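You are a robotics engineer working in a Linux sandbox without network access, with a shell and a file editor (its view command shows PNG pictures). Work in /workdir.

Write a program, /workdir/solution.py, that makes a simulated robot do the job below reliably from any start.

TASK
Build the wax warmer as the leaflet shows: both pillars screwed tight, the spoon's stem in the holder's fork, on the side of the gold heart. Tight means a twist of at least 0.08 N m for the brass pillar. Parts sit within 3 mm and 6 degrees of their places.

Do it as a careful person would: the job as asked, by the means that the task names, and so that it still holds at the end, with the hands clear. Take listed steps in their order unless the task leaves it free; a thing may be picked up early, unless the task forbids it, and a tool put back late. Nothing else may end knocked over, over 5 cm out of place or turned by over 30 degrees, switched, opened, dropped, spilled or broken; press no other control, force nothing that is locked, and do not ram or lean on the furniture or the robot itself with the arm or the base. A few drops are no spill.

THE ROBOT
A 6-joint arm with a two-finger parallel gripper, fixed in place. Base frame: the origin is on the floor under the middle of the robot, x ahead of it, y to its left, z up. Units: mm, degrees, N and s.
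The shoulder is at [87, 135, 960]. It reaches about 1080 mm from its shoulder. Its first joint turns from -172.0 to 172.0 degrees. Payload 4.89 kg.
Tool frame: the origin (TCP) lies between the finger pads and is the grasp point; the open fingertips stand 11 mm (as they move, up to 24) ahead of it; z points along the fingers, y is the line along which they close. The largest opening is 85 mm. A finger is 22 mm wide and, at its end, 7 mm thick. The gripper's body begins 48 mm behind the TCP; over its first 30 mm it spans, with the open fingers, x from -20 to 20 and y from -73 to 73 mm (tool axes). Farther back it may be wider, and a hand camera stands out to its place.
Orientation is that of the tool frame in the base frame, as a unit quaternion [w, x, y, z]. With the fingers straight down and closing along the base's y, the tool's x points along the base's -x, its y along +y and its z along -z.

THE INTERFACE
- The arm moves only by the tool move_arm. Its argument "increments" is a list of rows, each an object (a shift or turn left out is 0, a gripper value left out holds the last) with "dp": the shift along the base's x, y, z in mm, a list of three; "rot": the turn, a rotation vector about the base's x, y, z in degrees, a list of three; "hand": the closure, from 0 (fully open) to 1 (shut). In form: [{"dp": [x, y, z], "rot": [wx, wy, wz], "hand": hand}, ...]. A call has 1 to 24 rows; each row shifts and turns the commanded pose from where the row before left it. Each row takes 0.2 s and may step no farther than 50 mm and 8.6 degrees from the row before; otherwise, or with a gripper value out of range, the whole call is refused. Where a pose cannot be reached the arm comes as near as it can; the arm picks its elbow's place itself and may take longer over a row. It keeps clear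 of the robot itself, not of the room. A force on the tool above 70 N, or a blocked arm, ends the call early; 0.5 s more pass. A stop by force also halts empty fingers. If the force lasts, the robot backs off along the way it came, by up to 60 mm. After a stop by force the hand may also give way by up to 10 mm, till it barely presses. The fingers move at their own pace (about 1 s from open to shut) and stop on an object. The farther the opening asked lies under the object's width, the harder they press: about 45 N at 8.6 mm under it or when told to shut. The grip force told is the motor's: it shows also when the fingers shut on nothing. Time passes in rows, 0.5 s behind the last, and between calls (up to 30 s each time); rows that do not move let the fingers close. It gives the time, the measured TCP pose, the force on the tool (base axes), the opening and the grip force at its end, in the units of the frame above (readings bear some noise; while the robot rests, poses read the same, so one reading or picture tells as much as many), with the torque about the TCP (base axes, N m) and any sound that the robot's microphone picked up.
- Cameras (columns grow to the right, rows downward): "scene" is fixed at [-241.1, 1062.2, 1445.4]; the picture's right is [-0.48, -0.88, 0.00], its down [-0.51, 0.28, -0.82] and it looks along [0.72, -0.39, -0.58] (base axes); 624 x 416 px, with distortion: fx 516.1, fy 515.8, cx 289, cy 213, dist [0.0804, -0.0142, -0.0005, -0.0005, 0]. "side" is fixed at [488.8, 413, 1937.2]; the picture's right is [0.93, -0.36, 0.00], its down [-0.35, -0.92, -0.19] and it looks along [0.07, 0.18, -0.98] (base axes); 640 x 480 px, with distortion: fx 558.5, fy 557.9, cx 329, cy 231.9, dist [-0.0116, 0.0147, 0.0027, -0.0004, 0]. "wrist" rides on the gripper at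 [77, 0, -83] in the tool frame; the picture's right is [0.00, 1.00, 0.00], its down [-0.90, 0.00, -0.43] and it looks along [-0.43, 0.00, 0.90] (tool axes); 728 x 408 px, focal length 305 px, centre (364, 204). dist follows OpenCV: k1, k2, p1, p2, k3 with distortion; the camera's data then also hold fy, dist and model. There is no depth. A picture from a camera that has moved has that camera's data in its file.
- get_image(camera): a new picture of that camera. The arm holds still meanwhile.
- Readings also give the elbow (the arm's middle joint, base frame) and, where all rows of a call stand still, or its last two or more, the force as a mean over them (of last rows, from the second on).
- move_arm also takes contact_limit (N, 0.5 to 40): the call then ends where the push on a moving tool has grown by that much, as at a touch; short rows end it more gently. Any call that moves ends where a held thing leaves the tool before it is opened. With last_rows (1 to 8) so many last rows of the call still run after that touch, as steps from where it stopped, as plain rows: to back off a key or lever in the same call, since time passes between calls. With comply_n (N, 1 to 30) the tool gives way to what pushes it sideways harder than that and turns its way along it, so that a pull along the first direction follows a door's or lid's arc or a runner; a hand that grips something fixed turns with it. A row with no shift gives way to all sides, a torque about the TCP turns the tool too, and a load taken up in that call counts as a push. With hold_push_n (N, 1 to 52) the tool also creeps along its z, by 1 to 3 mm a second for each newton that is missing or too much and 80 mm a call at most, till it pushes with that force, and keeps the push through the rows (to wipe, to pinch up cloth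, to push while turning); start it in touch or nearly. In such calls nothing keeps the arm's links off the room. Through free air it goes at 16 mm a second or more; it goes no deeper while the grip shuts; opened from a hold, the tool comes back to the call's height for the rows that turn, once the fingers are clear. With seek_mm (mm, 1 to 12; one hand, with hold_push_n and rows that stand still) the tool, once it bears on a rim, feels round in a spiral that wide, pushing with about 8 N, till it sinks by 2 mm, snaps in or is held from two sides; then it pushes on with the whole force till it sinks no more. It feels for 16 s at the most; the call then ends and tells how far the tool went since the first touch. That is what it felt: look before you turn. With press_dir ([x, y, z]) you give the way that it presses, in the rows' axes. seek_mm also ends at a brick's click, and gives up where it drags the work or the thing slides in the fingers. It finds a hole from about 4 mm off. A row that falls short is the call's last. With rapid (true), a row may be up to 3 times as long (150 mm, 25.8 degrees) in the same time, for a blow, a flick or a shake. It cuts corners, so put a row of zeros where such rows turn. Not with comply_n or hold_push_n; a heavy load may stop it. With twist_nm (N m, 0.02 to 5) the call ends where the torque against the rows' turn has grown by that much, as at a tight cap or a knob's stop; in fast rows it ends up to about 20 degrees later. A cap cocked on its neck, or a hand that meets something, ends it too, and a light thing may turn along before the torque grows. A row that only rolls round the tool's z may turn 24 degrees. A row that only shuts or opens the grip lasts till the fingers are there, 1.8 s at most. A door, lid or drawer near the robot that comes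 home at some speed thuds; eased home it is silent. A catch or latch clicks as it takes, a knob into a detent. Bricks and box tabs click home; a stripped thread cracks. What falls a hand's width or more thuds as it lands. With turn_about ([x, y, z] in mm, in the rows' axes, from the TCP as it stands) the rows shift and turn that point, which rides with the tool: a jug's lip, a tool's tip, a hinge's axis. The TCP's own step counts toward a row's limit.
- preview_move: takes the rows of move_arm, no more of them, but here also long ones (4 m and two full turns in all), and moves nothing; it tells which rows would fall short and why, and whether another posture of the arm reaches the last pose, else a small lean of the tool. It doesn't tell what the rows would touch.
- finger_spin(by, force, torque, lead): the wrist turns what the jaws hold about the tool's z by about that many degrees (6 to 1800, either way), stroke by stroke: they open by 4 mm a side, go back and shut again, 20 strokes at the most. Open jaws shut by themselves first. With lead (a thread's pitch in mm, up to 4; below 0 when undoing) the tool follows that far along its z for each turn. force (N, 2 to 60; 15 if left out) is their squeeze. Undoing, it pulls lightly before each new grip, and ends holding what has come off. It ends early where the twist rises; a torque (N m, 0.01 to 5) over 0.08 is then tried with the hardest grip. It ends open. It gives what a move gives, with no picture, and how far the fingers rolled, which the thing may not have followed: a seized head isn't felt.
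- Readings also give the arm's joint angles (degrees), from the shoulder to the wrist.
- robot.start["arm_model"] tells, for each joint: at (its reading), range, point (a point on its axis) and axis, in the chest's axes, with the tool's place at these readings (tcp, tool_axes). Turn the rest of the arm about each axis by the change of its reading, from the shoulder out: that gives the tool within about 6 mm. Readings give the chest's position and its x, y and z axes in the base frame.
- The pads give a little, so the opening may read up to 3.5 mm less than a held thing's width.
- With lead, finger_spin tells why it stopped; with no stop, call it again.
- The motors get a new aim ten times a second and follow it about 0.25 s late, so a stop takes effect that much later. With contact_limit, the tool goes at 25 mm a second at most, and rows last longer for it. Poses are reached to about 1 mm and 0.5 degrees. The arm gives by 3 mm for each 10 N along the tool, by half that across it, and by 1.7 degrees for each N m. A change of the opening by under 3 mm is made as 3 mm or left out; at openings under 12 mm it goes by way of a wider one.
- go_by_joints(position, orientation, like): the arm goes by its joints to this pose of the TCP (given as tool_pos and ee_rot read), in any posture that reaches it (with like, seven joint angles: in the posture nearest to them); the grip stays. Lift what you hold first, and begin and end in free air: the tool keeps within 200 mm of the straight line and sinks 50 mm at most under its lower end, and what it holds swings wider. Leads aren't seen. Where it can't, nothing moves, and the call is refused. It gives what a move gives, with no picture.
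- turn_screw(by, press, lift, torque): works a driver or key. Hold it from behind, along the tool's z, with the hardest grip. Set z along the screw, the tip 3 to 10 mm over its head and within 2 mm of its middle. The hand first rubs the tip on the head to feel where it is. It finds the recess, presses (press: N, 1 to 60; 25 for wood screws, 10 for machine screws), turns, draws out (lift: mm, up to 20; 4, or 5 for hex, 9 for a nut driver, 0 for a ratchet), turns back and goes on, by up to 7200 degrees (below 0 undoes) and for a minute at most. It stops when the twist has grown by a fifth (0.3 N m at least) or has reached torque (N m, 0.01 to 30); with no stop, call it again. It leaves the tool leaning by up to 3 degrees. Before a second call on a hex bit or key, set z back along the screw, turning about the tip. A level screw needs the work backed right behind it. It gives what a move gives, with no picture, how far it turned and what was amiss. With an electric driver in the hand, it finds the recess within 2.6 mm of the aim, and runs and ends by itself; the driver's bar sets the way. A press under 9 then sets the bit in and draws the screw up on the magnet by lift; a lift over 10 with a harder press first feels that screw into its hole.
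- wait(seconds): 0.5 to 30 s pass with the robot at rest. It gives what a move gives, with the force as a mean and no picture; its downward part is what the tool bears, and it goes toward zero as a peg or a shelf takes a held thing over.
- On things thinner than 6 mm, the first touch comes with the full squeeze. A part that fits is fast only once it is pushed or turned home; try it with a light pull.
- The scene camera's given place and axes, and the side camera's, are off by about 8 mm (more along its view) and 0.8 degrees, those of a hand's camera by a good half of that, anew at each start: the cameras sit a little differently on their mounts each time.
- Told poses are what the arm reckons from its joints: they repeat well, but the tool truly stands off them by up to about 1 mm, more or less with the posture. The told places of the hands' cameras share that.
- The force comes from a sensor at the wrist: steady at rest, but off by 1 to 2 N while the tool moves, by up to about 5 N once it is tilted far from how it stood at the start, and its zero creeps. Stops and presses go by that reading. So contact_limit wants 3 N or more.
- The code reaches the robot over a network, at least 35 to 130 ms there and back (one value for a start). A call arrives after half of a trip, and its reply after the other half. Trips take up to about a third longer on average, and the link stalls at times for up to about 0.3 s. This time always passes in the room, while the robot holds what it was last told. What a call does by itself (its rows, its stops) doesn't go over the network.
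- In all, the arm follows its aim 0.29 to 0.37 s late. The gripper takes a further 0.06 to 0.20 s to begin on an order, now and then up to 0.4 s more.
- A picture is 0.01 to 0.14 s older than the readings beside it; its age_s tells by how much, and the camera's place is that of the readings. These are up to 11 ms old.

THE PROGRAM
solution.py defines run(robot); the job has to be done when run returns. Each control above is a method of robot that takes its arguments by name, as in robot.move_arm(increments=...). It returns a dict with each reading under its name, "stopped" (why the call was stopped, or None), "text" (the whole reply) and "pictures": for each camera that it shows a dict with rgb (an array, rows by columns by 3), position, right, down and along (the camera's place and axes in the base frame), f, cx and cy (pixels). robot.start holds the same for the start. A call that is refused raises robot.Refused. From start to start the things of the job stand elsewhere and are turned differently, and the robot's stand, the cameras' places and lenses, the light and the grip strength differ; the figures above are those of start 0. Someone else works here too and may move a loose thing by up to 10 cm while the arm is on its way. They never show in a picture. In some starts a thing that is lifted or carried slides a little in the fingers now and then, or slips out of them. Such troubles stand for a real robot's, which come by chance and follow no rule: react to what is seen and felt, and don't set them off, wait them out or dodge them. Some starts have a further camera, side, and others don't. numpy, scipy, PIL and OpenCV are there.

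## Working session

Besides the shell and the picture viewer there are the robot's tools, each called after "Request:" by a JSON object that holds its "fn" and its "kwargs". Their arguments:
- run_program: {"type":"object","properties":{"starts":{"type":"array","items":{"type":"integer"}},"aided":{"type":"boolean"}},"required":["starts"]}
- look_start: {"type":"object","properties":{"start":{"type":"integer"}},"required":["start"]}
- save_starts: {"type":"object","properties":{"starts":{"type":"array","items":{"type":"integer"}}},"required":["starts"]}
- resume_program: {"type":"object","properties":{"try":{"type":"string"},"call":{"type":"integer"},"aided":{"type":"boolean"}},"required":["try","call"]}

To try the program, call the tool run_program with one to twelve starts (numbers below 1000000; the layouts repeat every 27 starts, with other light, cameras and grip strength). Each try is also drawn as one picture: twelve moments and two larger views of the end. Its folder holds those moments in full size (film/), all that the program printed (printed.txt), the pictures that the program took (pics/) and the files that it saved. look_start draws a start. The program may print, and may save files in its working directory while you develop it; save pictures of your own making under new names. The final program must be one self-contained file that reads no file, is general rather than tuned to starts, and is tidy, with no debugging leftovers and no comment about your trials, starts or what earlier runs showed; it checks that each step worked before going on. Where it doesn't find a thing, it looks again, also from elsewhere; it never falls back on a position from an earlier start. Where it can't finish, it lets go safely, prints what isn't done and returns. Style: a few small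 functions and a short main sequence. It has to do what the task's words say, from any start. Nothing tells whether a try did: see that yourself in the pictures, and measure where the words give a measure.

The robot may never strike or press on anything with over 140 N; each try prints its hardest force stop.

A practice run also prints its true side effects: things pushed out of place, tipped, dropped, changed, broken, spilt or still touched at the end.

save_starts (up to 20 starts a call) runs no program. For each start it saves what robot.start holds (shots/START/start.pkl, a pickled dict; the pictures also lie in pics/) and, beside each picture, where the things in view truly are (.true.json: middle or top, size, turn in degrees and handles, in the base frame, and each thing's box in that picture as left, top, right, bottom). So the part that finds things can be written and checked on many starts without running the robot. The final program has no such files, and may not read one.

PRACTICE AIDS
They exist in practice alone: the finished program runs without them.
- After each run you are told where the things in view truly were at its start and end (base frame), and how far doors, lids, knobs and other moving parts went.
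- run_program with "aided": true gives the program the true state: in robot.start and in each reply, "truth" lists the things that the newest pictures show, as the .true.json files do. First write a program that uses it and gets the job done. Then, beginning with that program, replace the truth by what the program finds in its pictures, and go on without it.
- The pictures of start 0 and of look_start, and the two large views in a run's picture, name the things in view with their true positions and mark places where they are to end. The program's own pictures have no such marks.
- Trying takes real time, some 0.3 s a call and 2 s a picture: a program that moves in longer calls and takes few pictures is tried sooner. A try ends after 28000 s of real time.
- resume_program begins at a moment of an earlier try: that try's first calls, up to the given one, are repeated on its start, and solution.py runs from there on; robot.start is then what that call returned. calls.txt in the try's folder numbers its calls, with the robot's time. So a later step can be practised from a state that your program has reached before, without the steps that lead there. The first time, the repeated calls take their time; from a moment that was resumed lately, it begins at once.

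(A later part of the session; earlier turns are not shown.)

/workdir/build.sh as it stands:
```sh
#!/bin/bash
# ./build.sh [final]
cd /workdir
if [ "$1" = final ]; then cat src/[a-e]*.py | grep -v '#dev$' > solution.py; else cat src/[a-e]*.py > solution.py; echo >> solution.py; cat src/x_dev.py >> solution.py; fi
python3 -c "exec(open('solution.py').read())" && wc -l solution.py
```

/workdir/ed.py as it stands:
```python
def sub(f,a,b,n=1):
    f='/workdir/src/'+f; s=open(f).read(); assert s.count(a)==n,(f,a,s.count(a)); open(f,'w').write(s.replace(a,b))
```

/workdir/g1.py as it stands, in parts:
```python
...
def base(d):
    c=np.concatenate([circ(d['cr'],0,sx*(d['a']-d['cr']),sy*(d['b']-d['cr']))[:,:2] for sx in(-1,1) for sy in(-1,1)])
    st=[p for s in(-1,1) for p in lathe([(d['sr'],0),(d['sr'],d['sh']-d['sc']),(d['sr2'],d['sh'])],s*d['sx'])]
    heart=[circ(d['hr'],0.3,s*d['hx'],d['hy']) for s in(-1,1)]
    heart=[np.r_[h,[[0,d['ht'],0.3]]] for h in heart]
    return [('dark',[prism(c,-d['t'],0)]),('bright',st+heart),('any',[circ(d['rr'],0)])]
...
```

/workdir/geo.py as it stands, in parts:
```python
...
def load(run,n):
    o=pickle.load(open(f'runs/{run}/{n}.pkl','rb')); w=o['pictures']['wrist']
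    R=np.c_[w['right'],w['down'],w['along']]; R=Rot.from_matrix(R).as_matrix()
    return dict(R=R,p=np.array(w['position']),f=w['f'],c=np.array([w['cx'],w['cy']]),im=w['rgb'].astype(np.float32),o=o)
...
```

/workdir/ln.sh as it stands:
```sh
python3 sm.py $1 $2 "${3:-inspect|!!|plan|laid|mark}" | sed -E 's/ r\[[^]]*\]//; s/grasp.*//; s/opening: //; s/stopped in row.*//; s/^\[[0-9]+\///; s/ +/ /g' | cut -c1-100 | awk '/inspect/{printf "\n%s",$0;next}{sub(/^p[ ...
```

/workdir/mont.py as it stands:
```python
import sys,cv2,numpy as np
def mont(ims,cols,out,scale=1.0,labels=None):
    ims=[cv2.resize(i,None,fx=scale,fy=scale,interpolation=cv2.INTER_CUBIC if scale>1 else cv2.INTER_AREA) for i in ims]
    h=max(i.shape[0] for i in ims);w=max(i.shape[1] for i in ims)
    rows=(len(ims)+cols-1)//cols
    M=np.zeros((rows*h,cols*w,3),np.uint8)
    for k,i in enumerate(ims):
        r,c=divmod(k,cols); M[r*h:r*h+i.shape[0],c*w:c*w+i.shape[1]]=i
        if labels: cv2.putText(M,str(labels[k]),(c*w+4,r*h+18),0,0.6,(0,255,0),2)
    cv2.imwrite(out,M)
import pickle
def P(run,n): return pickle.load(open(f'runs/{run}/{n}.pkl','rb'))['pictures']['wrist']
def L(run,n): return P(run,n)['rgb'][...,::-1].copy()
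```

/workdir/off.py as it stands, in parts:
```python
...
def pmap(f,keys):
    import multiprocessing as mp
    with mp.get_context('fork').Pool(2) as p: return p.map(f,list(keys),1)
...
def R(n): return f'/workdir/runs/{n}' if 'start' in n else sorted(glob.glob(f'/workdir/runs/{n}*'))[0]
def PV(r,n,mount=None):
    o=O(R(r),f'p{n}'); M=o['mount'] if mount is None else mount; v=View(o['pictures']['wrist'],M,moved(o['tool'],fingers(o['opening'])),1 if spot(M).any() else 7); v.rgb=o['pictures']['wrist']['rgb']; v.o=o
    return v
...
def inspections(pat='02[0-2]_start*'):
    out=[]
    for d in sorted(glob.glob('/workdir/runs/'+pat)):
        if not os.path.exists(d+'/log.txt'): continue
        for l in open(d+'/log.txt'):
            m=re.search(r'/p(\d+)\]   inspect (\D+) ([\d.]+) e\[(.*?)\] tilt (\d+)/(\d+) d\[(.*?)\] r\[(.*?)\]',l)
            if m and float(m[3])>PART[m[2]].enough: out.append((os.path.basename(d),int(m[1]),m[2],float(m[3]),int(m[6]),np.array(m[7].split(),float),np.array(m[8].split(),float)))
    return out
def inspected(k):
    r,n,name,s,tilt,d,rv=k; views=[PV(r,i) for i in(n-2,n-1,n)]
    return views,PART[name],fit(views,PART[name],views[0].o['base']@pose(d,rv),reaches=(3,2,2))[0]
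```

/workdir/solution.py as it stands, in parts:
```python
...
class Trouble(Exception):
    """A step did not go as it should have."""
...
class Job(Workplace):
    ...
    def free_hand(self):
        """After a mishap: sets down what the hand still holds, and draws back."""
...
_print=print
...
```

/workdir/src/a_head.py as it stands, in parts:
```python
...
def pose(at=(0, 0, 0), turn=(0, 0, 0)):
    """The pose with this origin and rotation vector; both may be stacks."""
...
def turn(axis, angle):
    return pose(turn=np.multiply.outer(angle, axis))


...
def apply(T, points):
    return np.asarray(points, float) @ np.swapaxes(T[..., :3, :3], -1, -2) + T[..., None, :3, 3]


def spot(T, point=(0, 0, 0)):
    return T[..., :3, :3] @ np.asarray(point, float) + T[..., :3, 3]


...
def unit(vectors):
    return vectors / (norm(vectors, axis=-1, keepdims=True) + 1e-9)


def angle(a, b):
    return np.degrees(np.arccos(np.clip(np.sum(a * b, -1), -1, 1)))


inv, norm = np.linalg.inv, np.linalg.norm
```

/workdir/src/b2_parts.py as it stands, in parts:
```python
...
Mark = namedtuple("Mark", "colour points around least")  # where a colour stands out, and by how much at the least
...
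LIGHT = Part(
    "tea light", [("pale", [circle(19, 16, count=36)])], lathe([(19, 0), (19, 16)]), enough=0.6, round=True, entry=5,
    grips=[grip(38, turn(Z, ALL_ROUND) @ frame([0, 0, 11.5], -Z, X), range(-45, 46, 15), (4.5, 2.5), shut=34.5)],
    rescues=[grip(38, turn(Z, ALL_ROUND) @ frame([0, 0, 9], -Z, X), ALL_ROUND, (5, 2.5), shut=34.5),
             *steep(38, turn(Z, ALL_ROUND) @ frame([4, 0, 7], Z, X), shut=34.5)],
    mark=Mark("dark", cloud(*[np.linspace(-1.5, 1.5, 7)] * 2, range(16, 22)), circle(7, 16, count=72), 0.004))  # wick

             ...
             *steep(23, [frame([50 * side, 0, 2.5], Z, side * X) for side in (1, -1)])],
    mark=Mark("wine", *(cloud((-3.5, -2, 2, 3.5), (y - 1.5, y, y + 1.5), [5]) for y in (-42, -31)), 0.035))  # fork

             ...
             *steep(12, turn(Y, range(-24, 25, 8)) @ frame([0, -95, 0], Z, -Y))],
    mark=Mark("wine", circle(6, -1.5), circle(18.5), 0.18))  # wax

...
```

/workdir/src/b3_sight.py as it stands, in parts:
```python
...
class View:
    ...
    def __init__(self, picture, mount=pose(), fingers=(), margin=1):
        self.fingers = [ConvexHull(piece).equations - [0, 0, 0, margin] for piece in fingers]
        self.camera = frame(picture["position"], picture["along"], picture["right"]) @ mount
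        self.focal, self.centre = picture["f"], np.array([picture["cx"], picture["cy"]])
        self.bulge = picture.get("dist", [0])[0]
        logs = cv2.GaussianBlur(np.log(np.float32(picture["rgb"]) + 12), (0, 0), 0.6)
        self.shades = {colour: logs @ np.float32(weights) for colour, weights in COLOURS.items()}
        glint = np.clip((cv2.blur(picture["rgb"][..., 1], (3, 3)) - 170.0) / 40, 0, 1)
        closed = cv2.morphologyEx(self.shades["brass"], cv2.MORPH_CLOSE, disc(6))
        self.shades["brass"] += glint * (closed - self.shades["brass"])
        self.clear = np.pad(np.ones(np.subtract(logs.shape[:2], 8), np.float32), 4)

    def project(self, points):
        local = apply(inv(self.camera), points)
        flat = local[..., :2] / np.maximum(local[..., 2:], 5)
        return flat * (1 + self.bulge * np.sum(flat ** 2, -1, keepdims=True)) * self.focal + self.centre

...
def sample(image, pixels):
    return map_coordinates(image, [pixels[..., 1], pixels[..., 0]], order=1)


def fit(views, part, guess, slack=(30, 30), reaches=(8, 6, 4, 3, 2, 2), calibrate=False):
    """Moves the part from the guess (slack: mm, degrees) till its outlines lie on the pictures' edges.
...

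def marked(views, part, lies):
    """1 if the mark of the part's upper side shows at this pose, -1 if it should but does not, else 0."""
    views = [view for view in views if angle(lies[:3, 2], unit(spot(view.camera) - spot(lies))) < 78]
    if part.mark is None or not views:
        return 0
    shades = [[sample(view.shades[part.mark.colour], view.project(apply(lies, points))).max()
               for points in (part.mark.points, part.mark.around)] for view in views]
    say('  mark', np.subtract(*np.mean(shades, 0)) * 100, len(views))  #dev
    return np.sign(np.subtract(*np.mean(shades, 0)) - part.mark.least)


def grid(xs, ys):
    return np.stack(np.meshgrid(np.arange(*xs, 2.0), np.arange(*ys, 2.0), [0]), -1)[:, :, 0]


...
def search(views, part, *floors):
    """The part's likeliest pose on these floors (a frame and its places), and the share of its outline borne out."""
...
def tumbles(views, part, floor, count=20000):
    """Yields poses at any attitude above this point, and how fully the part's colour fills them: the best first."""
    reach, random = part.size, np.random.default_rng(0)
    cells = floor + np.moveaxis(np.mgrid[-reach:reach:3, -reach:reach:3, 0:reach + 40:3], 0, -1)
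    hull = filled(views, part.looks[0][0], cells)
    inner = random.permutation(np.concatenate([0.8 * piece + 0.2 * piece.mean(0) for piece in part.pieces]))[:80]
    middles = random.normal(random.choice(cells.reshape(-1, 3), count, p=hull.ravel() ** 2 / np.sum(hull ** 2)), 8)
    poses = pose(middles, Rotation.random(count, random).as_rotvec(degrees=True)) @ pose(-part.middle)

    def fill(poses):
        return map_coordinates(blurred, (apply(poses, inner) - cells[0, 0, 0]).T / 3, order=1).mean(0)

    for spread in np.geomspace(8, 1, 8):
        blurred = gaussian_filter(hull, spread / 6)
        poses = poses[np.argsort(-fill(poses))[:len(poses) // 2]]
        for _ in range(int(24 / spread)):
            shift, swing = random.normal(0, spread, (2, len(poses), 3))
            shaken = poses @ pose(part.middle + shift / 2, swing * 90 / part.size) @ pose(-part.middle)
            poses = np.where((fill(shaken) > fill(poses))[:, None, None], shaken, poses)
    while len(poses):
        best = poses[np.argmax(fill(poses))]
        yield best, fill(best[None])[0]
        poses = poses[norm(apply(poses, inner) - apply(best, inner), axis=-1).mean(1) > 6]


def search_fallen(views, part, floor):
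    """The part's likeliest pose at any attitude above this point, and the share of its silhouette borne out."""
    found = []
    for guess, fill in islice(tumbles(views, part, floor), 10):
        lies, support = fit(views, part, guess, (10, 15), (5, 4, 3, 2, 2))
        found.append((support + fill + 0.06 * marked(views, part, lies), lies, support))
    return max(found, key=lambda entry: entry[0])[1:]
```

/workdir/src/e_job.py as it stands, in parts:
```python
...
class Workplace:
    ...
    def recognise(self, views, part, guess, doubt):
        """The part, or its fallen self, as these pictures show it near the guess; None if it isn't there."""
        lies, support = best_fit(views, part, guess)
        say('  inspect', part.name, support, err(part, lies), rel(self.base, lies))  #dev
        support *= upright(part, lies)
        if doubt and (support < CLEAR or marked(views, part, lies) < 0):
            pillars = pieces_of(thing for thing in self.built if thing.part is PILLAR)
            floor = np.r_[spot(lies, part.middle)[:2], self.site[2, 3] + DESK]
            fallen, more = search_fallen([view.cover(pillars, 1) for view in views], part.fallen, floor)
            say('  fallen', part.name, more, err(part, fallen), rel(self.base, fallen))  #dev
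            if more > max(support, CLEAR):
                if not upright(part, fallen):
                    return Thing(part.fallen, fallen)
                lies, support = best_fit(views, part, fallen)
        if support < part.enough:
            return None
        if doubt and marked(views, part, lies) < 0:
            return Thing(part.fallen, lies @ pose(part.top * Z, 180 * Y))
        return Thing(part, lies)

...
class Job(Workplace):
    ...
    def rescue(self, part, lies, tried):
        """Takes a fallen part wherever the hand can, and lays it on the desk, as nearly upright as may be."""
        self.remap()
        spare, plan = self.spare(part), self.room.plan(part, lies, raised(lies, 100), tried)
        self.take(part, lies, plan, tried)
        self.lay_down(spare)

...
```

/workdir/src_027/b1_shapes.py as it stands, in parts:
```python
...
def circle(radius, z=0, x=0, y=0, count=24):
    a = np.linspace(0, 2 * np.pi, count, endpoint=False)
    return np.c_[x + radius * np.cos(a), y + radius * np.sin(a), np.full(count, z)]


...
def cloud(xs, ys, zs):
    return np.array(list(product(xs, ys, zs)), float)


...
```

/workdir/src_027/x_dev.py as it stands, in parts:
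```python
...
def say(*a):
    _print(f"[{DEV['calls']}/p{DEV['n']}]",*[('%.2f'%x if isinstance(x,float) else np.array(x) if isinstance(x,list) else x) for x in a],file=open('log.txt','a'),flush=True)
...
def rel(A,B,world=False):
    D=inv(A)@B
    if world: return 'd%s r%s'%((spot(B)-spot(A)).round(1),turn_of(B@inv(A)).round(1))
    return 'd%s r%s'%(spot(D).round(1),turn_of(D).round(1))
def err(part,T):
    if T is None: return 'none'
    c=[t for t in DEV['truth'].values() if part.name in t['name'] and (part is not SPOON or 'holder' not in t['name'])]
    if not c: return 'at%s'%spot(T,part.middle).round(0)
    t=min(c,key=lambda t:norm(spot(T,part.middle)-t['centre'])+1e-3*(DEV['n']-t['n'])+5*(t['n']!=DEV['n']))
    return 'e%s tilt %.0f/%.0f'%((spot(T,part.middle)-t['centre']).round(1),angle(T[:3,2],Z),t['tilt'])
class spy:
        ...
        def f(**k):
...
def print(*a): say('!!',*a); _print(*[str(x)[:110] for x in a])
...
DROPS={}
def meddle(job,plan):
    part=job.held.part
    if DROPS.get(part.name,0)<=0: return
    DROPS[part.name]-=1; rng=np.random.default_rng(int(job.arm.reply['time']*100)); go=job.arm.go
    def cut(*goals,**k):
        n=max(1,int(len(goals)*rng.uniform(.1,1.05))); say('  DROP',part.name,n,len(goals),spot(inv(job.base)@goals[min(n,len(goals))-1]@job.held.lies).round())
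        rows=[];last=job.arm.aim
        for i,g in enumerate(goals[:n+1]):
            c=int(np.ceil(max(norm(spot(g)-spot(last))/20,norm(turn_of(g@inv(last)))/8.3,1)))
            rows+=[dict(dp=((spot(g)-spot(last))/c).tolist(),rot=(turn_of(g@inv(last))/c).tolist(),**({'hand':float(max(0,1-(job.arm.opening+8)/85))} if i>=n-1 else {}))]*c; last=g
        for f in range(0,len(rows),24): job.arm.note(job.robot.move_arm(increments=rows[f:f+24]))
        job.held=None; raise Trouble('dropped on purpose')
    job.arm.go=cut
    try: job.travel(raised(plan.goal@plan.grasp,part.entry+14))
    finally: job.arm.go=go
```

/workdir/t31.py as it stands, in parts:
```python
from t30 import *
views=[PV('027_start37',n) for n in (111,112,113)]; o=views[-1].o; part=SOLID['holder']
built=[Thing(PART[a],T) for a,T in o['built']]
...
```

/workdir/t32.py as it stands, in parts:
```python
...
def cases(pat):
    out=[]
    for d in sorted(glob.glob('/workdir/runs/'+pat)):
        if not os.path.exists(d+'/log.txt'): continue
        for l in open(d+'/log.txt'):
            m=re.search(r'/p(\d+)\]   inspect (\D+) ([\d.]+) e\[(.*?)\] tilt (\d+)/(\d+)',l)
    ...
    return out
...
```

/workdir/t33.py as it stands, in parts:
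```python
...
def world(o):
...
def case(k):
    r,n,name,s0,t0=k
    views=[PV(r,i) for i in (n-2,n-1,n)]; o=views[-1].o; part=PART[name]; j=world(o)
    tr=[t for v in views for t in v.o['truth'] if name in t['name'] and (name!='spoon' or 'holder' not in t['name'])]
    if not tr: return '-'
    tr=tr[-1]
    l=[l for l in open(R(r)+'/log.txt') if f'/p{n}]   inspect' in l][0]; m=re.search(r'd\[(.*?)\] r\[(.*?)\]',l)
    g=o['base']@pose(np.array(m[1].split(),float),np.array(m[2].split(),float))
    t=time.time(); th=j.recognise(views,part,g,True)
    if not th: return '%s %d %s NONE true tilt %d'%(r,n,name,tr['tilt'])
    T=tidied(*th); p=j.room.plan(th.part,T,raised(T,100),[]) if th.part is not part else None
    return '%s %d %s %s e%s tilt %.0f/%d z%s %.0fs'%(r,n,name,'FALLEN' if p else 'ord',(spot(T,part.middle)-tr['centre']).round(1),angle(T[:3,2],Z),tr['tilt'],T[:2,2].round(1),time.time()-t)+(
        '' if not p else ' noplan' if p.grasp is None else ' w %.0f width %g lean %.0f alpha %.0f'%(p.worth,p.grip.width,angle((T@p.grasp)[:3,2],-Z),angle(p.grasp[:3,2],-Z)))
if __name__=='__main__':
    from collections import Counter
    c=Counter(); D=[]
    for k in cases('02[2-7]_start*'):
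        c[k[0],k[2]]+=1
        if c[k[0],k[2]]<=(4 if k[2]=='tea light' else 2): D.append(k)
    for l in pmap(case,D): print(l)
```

```bash
cd /workdir; cat > /tmp/e5.py <<'EOF'
from ed import sub
s=open('/workdir/src/b3_sight.py').read()
a=s.index('def search_fallen(')
s=s[:a]+'''def search_fallen(views, part, floor):
    """The part's likeliest pose at any attitude above this point, and the share of its silhouette borne out."""
    def best_of(guesses):
        fits = [fit(views, part.fallen, guess, (10, 15), (5, 4, 3, 2, 2)) for guess in guesses]
        return max(fits, key=lambda found: found[1] + 0.06 * marked(views, part, found[0]))

    lies, pivot = best_of(islice(tumbles(views, part, floor), 10))[0], pose(part.top / 2 * Z)
    return best_of(lies @ pivot @ turn(Z, half) @ turn(Y, roll) @ inv(pivot)
                   for half in (0, 180) for roll in range(0, 360, 30))
'''
open('/workdir/src/b3_sight.py','w').write(s)
sub('b3_sight.py','''        yield best, fill(best[None])[0]''','''        yield best''')
sub('b3_sight.py','''"""Yields poses at any attitude above this point, and how fully the part's colour fills them: the best first."""''','''"""Yields poses at any attitude above this point that the part's colour fills in the pictures: the best first."""''')
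sub('e_job.py','for view in views], part.fallen, floor)','for view in views], part, floor)')
EOF
python3 /tmp/e5.py; cat > t34.py <<'EOF'
from t33 import *
def pic(k):
    r,n,name,s0,t0=k
    views=[PV(r,i) for i in (n-2,n-1,n)]; o=views[-1].o; part=PART[name]; j=world(o)
    l=[l for l in open(R(r)+'/log.txt') if f'/p{n}]   inspect' in l][0]; m=re.search(r'd\[(.*?)\] r\[(.*?)\]',l)
    g=o['base']@pose(np.array(m[1].split(),float),np.array(m[2].split(),float))
    th=j.recognise(views,part,g,True); T=th.lies
    if abs(T[2,2])>.5: return []
    out=[];txt=''
    for S in (T,T@pose(16*Z,180*Y)):
        a=[angle(S[:3,2],unit(spot(v.camera)-spot(S))) for v in views]; v=views[np.argmin(a)]
        c=v.project(apply(S,[[0,0,16]]))[0].astype(int); im=cv2.resize(np.uint8(255*(v.rgb[c[1]-32:c[1]+32,c[0]-32:c[0]+32,::-1]/255.)**.7),(125,125),interpolation=cv2.INTER_CUBIC); out.append(im)
        sh=[[sample(v.shades['dark'],v.project(apply(S,p))).max() for p in (part.mark.points,part.mark.around)] for v in views]
        txt+=' | '+' '.join('%d:%.1f'%(x,100*np.subtract(*s)) for x,s in zip(a,sh) if x<100)
    print(r,n,txt,flush=True)
    return [(np.hstack(out),'%s %d'%(r.replace('_start','_'),n))]
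if __name__=='__main__':
    from collections import Counter
    c=Counter(); D=[]
    for k in cases('02[2-7]_start*'):
        c[k[0],k[2]]+=1
        if c[k[0],k[2]]<=4 and k[2]=='tea light' and k[:2] not in (('026_start11',21),): D.append(k)
    def safe(k):
        try: return pic(k)
        except Exception as e: return []
    A=sum(pmap(safe,D),[]); mont([a for a,_ in A],6,'v/a.png',1,[b for _,b in A])
    for l in pmap(case,[k for k in cases('02[2-7]_start*') if k[2]=='spoon' or k[0]=='027_start37' and k[1]<160]): print(l)
EOF
time python3 t34.py | sed 's/_start/_/; s/  */ /g'
```

```text
024_1 94 | 74:16.0 67:7.9 | 73:16.1
024_1 100 | 97:3.9 66:11.6 64:5.8 | 77:11.2
024_1 120 | 66:3.1 83:9.7 | 92:7.4 70:25.3
024_12 83 | 67:8.1 95:21.2 | 79:6.5 65:-12.1
024_7 94 | 98:5.6 | 76:6.2 59:4.2 75:4.7
025_12 64 | 65:3.6 86:21.1 | 89:13.8 64:-9.4
025_12 73 | 82:6.7 65:5.2 79:7.2 | 92:32.1 96:14.3
025_12 81 | 82:10.8 66:5.4 79:6.9 | 92:33.1 95:20.3
025_2 64 | 73:16.2 95:-2.4 | 79:13.6 63:1.0
025_2 72 | 73:16.1 95:-4.2 | 79:13.7 62:1.6
025_2 80 | 73:16.6 95:-3.4 | 79:14.1 63:0.7
025_2 88 | 73:16.5 95:-2.7 | 79:11.5 63:0.6
025_7 55 | 63:-1.3 72:17.3 | 69:18.1
025_7 71 | 63:0.5 71:18.9 | 70:19.7
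026_11 53 | 69:16.0 71:19.4 94:-1.4 | 80:3.5
026_11 83 | 69:15.8 72:13.0 94:-2.9 | 80:-1.3
026_11 116 | 69:15.5 70:17.7 94:-2.7 | 81:-2.3
026_11 149 | 69:13.0 72:14.5 94:-3.3 | 80:-5.1
026_4 37 | 66:2.6 68:11.8 | 74:18.1
026_4 54 | 77:6.9 | 97:1.1 75:8.1 67:10.2
026_4 62 | 98:0.7 71:6.6 69:7.7 | 76:6.8
026_7 29 | 76:4.4 67:6.3 | 75:11.2 98:-1.7
026_7 37 | 99:-1.2 71:14.3 67:5.3 | 76:8.9
027_29 45 | 64:3.2 87:23.1 | 88:18.8 66:10.3
027_29 67 | 60:2.6 75:11.2 | 99:11.1 70:25.0
027_29 78 | 64:2.7 87:22.7 | 87:17.1 66:8.8
027_29 100 | 60:2.5 75:9.7 | 99:12.0 70:21.2
022_5 269 spoon FALLEN e[ 0.3 -1. 1.2] tilt 53/49 z[ 0.8 -0.2] 5s w 25 width 12 lean 10 alpha 45
022_5 319 spoon FALLEN e[ 0.7 -0.8 0.3] tilt 178/180 z[0. 0.] 6s w -0 width 12 lean 50 alpha 130
022_5 324 spoon FALLEN e[-0.2 -0.8 1.9] tilt 179/180 z[ 0. -0.] 6s w 1 width 12 lean 54 alpha 126
024_1 39 spoon FALLEN e[1.3 0.4 0.6] tilt 175/175 z[-0.1 -0.1] 5s w 2 width 12 lean 46 alpha 130
024_1 45 spoon FALLEN e[1.1 0. 1. ] tilt 175/175 z[-0.1 -0. ] 5s w 2 width 12 lean 46 alpha 130
024_12 27 spoon FALLEN e[ 0.1 -0.9 0.9] tilt 175/175 z[ 0.1 -0.1] 5s w 2 width 12 lean 46 alpha 130
024_7 27 spoon FALLEN e[-0.2 -0.7 0.3] tilt 175/175 z[-0. -0.1] 5s w 2 width 12 lean 46 alpha 130
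025_12 102 spoon FALLEN e[0.3 0. 0.4] tilt 175/175 z[-0.1 -0.1] 5s w 2 width 12 lean 45 alpha 130
026_4 219 spoon FALLEN e[1. 0.8 0.9] tilt 175/175 z[-0.1 -0.1] 5s w 2 width 12 lean 46 alpha 130
026_4 227 spoon FALLEN e[0.9 0.8 1.1] tilt 175/175 z[-0.1 -0.1] 5s w 1 width 12 lean 46 alpha 130
026_7 159 spoon FALLEN e[-0.7 -1.2 0.1] tilt 175/175 z[-0. -0.1] 6s w 2 width 12 lean 46 alpha 130
026_7 167 spoon FALLEN e[-0.5 -0.9 0. ] tilt 175/175 z[-0. -0.1] 5s w 2 width 12 lean 46 alpha 130
027_31 102 spoon FALLEN e[ 1.1 -0.1 2.1] tilt 153/150 z[0.3 0.3] 5s w -27 width 12 lean 59 alpha 132
027_31 106 spoon FALLEN e[ 0.8 -0.5 1.2] tilt 174/175 z[-0. -0.1] 6s w 2 width 12 lean 45 alpha 130
027_31 117 spoon FALLEN e[ 0.6 -0.6 1.4] tilt 175/175 z[-0. -0.1] 6s w 2 width 12 lean 45 alpha 130
027_31 128 spoon FALLEN e[ 0.6 -0.4 1.3] tilt 174/175 z[-0. -0.1] 6s w 2 width 12 lean 45 alpha 130
027_31 139 spoon FALLEN e[ 0.7 -0.4 1.5] tilt 173/175 z[ 0. -0.1] 6s w 2 width 12 lean 45 alpha 130
027_31 150 spoon FALLEN e[ 0.7 -0.4 1.4] tilt 174/175 z[-0. -0.1] 5s w 2 width 12 lean 45 alpha 130
027_37 113 holder FALLEN e[ 1.3 0.3 -1.1] tilt 73/74 z[0.4 0.9] 8s w 23 width 12.6 lean 22 alpha 75
027_37 124 holder FALLEN e[ 1.3 0.2 -1.1] tilt 74/74 z[0.4 0.9] 7s w 19 width 5 lean 18 alpha 90
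027_37 135 holder FALLEN e[ 1.2 0.4 -0.8] tilt 74/74 z[0.4 0.9] 7s w 23 width 12.6 lean 22 alpha 75
027_37 146 holder FALLEN e[ 1.2 0.3 -0.8] tilt 73/74 z[0.4 0.9] 7s w 19 width 5 lean 18 alpha 90
027_37 157 holder FALLEN e[ 1.4 0. -1.3] tilt 74/74 z[0.4 0.9] 6s w 23 width 12.6 lean 22 alpha 75
real	1m52.169s
user	3m24.354s
sys	0m9.935s
```

View /workdir/v/a.png

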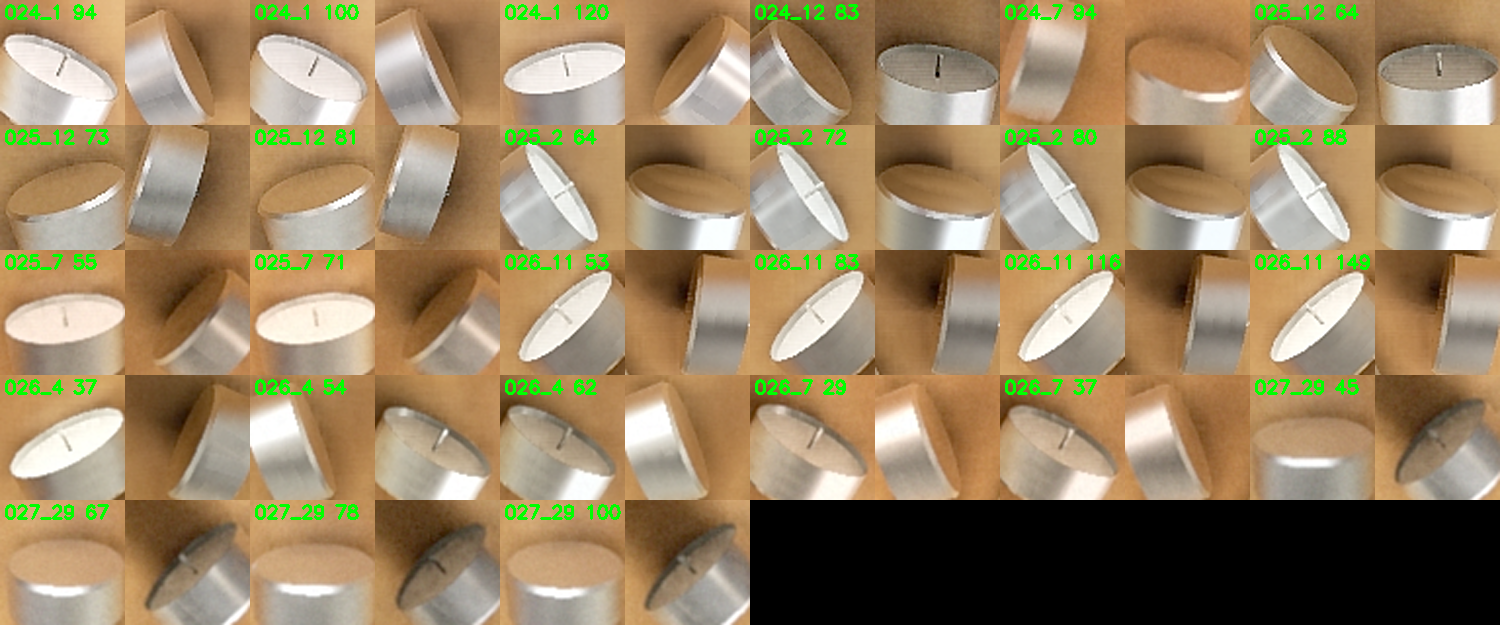

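```bash
cd /workdir; cat > t35.py <<'EOF'
from t33 import *
import scipy.ndimage as ni
RIGHT={('024_start12',83),('025_start12',64),('025_start12',73),('025_start12',81),('026_start4',54)}|{('027_start29',n) for n in(45,67,78,100)}
def get(k):
    r,n,name,s0,t0=k
    views=[PV(r,i) for i in (n-2,n-1,n)]; o=views[-1].o; j=world(o)
    l=[l for l in open(R(r)+'/log.txt') if f'/p{n}]   inspect' in l][0]; m=re.search(r'd\[(.*?)\] r\[(.*?)\]',l)
    g=o['base']@pose(np.array(m[1].split(),float),np.array(m[2].split(),float))
    th=j.recognise(views,LIGHT,g,True)
    if not th: return None
    T=th.lies
    if abs(T[2,2])<.5 and (r,n) in RIGHT: T=T@pose(16*Z,180*Y)
    return r,n,T
if __name__=='__main__':
    from collections import Counter
    c=Counter(); D=[]
    for k in cases('02[2-7]_start*'):
        c[k[0],k[2]]+=1
        if c[k[0],k[2]]<=4 and k[2]=='tea light': D.append(k)
    A=[a for a in pmap(get,D) if a]
    for k in inspections('02[017]_start*'):
        if k[2]=='tea light' and k[4]<35 and k[3]>.7: A.append((k[0],k[1],inspected(k)[2]))
    pickle.dump(A,open('lights.pkl','wb')); print(len(A))
EOF
time python3 t35.py; cat > t36.py <<'EOF'
from off import *
A=pickle.load(open('lights.pkl','rb')); Vs={(r,n):[PV(r,i) for i in(n-2,n-1,n)] for r,n,_ in A}
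def fine(v,k):
    g=v.shades['dark']; return np.abs(g-cv2.medianBlur(g,5)) if k=='med' else np.abs(g-cv2.GaussianBlur(g,(0,0),1.5)) if k=='dog' else np.abs(cv2.GaussianBlur(g,(0,0),.8)-cv2.GaussianBlur(g,(0,0),1.6))
for k in('med','dog','dog2'):
  F={key:[fine(v,k) for v in vs] for key,vs in Vs.items()}
  for pts,ar in (((np.linspace(-1.5,1.5,7),)*2+(range(16,19),),circle(7,16,count=72)),((np.linspace(-1.5,1.5,7),)*2+(range(16,19),),None),((np.linspace(-1,1,5),)*2+(np.arange(15.5,18.1,.5),),None)):
    pts=cloud(*pts); out={'up':[],'down':[],'wax':[],'tin':[]}; wrong=0
    for r,n,T in A:
        vals=[]
        for S,kind in((T,0),(T@pose(16*Z,180*Y),1)):
            x=[sample(f,v.project(apply(S,pts))).max()-(0 if ar is None else sample(f,v.project(apply(S,ar))).max()) for v,f in zip(Vs[r,n],F[r,n]) if angle(S[:3,2],unit(spot(v.camera)-spot(S)))<78]
            vals.append(np.mean(x)*1000 if x else None)
            if x: out[(('wax','tin') if abs(T[2,2])<.5 else ('up','down'))[kind]].append(np.mean(x)*1000)
        if abs(T[2,2])<.5 and None not in vals: wrong+=vals[1]>vals[0]
    print(k,len(pts),ar is not None,'wrong',wrong,*['\n    %s n%d %s'%(a,len(b),np.percentile(b,[0,10,50,90,100]).round(1)) for a,b in out.items()])
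EOF
python3 t36.py
```

```text
89
med 147 True wrong 9 
    up n55 [ 10.6  28.6  55.2 101.9 183.4] 
    down n7 [-2.5 -1.9 -1.1  0.3  0.4] 
    wax n24 [-126.   -28.3    4.8   28.8   44.5] 
    tin n23 [-7.4 -5.9 -1.   1.7  5. ]
med 147 False wrong 0 
    up n55 [ 14.   32.2  58.7 104.7 186.1] 
    down n7 [2.9 3.  3.7 5.7 6.4] 
    wax n24 [ 25.5  34.5  67.6 110.4 290.4] 
    tin n23 [ 2.8  5.7  9.2 11.9 13.2]
med 150 False wrong 0 
    up n55 [ 14.2  31.7  56.7  99.4 189.5] 
    down n7 [2.9 2.9 3.2 5.6 6.3] 
    wax n24 [ 28.4  38.3  64.7 108.5 313. ] 
    tin n23 [ 3.3  5.   8.7 11.6 13.5]
dog 147 True wrong 7 
    up n55 [  9.1  22.9  43.5  76.  135.9] 
    down n7 [-2.7 -1.7 -1.   0.2  0.4] 
    wax n24 [-72.2 -18.1   4.6  33.2  36.8] 
    tin n23 [-15.8  -9.8  -1.7   1.6  15.1]
dog 147 False wrong 0 
    up n55 [ 12.2  26.2  46.   78.4 143.2] 
    down n7 [3.1 3.1 3.2 4.9 5.5] 
    wax n24 [ 25.2  31.1  65.7  92.3 235.9] 
    tin n23 [ 6.3  7.9 10.5 21.7 33.5]
dog 150 False wrong 0 
    up n55 [ 12.3  25.8  45.7  74.  148.2] 
    down n7 [2.8 2.8 3.2 4.9 5.4] 
    wax n24 [ 24.   33.5  62.6  90.2 246.3] 
    tin n23 [ 4.6  7.9 10.  18.2 32.9]
dog2 147 True wrong 5 
    up n55 [ 5.5 13.  21.2 36.  58.9] 
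    down n7 [-1.5 -1.2 -0.5 -0.   0. ] 
    wax n24 [-69.2 -10.8   1.   24.1  30.3] 
    tin n23 [-13.1 -10.9  -1.8   0.5   8.4]
dog2 147 False wrong 1 
    up n55 [ 7.2 15.2 22.6 37.6 63.8] 
    down n7 [1.4 1.5 1.6 2.3 2.9] 
    wax n24 [14.6 15.8 39.  56.3 93.1] 
    tin n23 [ 3.7  4.2  6.  16.  17.4]
dog2 150 False wrong 0 
    up n55 [ 7.3 15.  22.5 37.6 63.2] 
    down n7 [1.4 1.4 1.6 2.1 2.3] 
    wax n24 [ 14.2  16.3  37.1  54.5 101.3] 
    tin n23 [ 2.9  4.2  5.9 14.1 23.6]
real	0m38.267s
user	1m11.705s
sys	0m1.661s
```

```bash
cd /workdir; python3 - <<'EOF'
from ed import sub
sub('b3_sight.py','''        self.clear = np.pad(''','''        self.shades["fine"] = abs(self.shades["dark"] - cv2.medianBlur(self.shades["dark"], 5))
        self.clear = np.pad(''')
sub('b2_parts.py','''    mark=Mark("dark", cloud(*[np.linspace(-1.5, 1.5, 7)] * 2, range(16, 22)), circle(7, 16, count=72), 0.004))  # wick''',
'''    mark=Mark("fine", cloud(*[np.linspace(-1.5, 1.5, 7)] * 2, (16, 17, 18)), circle(7, 16), 0.009))  # wick''')
EOF
cat > t37.py <<'EOF'
from off import *
def val(views,part,T):
    out=[]
    vs=[v for v in views if angle(T[:3,2],unit(spot(v.camera)-spot(T)))<78]
    if not vs: return None
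    S=[[sample(v.shades[part.mark.colour],v.project(apply(T,p))) for p in (part.mark.points,part.mark.around)] for v in vs]
    return [np.mean([a.max()-f(b) for a,b in S])*1000 for f in (np.max,np.median)]
def one(k):
    views,part,T=inspected(k)
    if T[2,2]<.75 or 35<k[4]<145: return None
    if k[4]>=145 and not os.path.exists(R(k[0])+f'/p{k[1]}.pkl'): return None
    tr=[t for v in views for t in v.o['truth'] if k[2] in t['name'] and (k[2]!='spoon' or 'holder' not in t['name'])]
    if not tr or norm(spot(T,part.middle)-tr[-1]['centre'])>14: return None
    return k[2],tr[-1]['tilt']>90,val(views,part,T),k[:2]
A=[a for a in pmap(one,[k for k in inspections('02[0-7]_start*') if k[2]!='pillar']) if a]
for name in('tea light','holder','spoon'):
    for inv_ in(False,True):
        x=np.array([a[2] for a in A if a[:2]==(name,inv_)])
        print(name,'down' if inv_ else 'up',len(x),'max:',np.sort(x[:,0])[::-1 if inv_ else 1][:5].round(0),'median:',np.sort(x[:,1])[::-1 if inv_ else 1][:5].round(0),'typ',np.median(x,0).round())
EOF
time python3 t37.py
```

```text
tea light up 87 max: [11. 14. 14. 14. 23.] median: [13. 15. 16. 16. 24.] typ [54. 56.]
tea light down 7 max: [ 1.  1.  0. -0. -0.] median: [4. 3. 3. 3. 2.] typ [-0.  3.]
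holder up 100 max: [ 93. 106. 116. 122. 133.] median: [113. 123. 126. 137. 143.] typ [290. 301.]
holder down 8 max: [20. 14. 11.  9.  9.] median: [33. 27. 26. 23. 21.] typ [ 9. 22.]
spoon up 86 max: [486. 527. 540. 541. 551.] median: [551. 588. 596. 596. 603.] typ [641. 697.]
spoon down 11 max: [-15. -23. -33. -51. -60.] median: [150.  45.  35.  34.  32.] typ [-68.  27.]
real	0m8.404s
user	0m15.347s
sys	0m0.507s
```

```bash
cd /workdir; python3 - <<'EOF'
from ed import sub
sub('b2_parts.py','circle(7, 16), 0.009))','circle(7, 16), 0.008))')
sub('b2_parts.py','for y in (-42, -31)), 0.035))','for y in (-42, -31)), 0.055))')
sub('b2_parts.py','circle(18.5), 0.18))','circle(18.5), 0.3))')
s=open('/workdir/src/b3_sight.py').read()
a=s.index('def marked('); b=s.index('def grid(')
s=s[:a]+'''def marked(views, part, lies):
    """Whether the mark of the part's upper side shows at this pose: from -1 (no) over 0 (can't tell) to 1 (yes)."""
    views = [view for view in views if angle(lies[:3, 2], unit(spot(view.camera) - spot(lies))) < 78]
    if part.mark is None or not views:
        return 0
    at, around = ([sample(view.shades[part.mark.colour], view.project(apply(lies, points))) for view in views]
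                  for points in (part.mark.points, part.mark.around))
    return np.clip(np.mean(np.max(at, 1) - np.median(around, 1)) / part.mark.least - 1, -1, 1)


'''+s[b:]
open('/workdir/src/b3_sight.py','w').write(s)
sub('e_job.py',"""        say('  inspect', part.name, support, err(part, lies), rel(self.base, lies))  #dev
""","""        say('  inspect', part.name, support, err(part, lies), rel(self.base, lies), 'mark', float(marked(views, part, lies)))  #dev
""")
sub('x_dev.py',"    if DROPS.get(part.name,0)<=0: return","    if DROPS.get(part.name,0)<=0 or (part.mark and not part.rescues): return")
EOF
cat flip_test.txt
```

```text
_install=Job.install
def install(job,part,place):
    if part is not PILLAR:
        for attempt in range(5):
            try:
                lies,up=job.find(part,None,0)
                if up: break
                job.bring(part,lies,lies,[],True)
            except Trouble as t:
                print('setup',part.name,t)
                with suppress(Trouble): job.free_hand()
        find=job.find
        def once(*a): job.find=find; raise Trouble('test')
        job.find=once
    _install(job,part,place)
Job.install=install
```

```bash
cd /workdir; cat > flip_test.txt <<'EOF'

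ATTEMPTS=22; DROPS.update({'holder':4,'spoon':3})
_install=Job.install
def install(job,part,place):
    if part is LIGHT:
        for attempt in range(1+int(job.base[0,3])%2):
            try:
                found,lies=job.find(part,None,0,True)
                job.rescue(part.fallen,lies@pose(part.top*Z,180*Y),[])
            except Trouble as t:
                print('setup',part.name,t)
                with suppress(Trouble): job.free_hand()
        find=job.find
        def once(*a): job.find=find; raise Trouble('test')
        job.find=once
    _install(job,part,place)
Job.install=install
def print(*a): say('!!',*a); 'built' in a[0] and _print(*a); 'Not done' in a[0] and _print(*a)
EOF
./build.sh; cat flip_test.txt >> solution.py; sed -i 's/inspect|!!|plan|laid|mark/inspect|fallen|!!|plan|laid|DROP/' ln.sh; sed -i "s/'minplan %.0f'%min(\[max(map(float,m.group(1).split())) for l in L if (m:=re.search(r'plan \\\\\[(.\*?)\\\\\]',l))\]+\[99\])/'minplan %.0f'%min(f(r'plan (-?[\\\\d.]+)')+[99])/" sm.py; tail -c 200 sm.py
```

```text
1138 solution.py
 \D+ ([\d.]+) ')+[1]),'| base %.2f'%min(f(r'base in survey ([\d.]+)')+[1]),'| seeks',sum('sought' in l for l in L),'staged',sum('laid' in l for l in L),'minplan %.0f'%min(f(r'plan (-?[\d.]+)')+[99]))
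```

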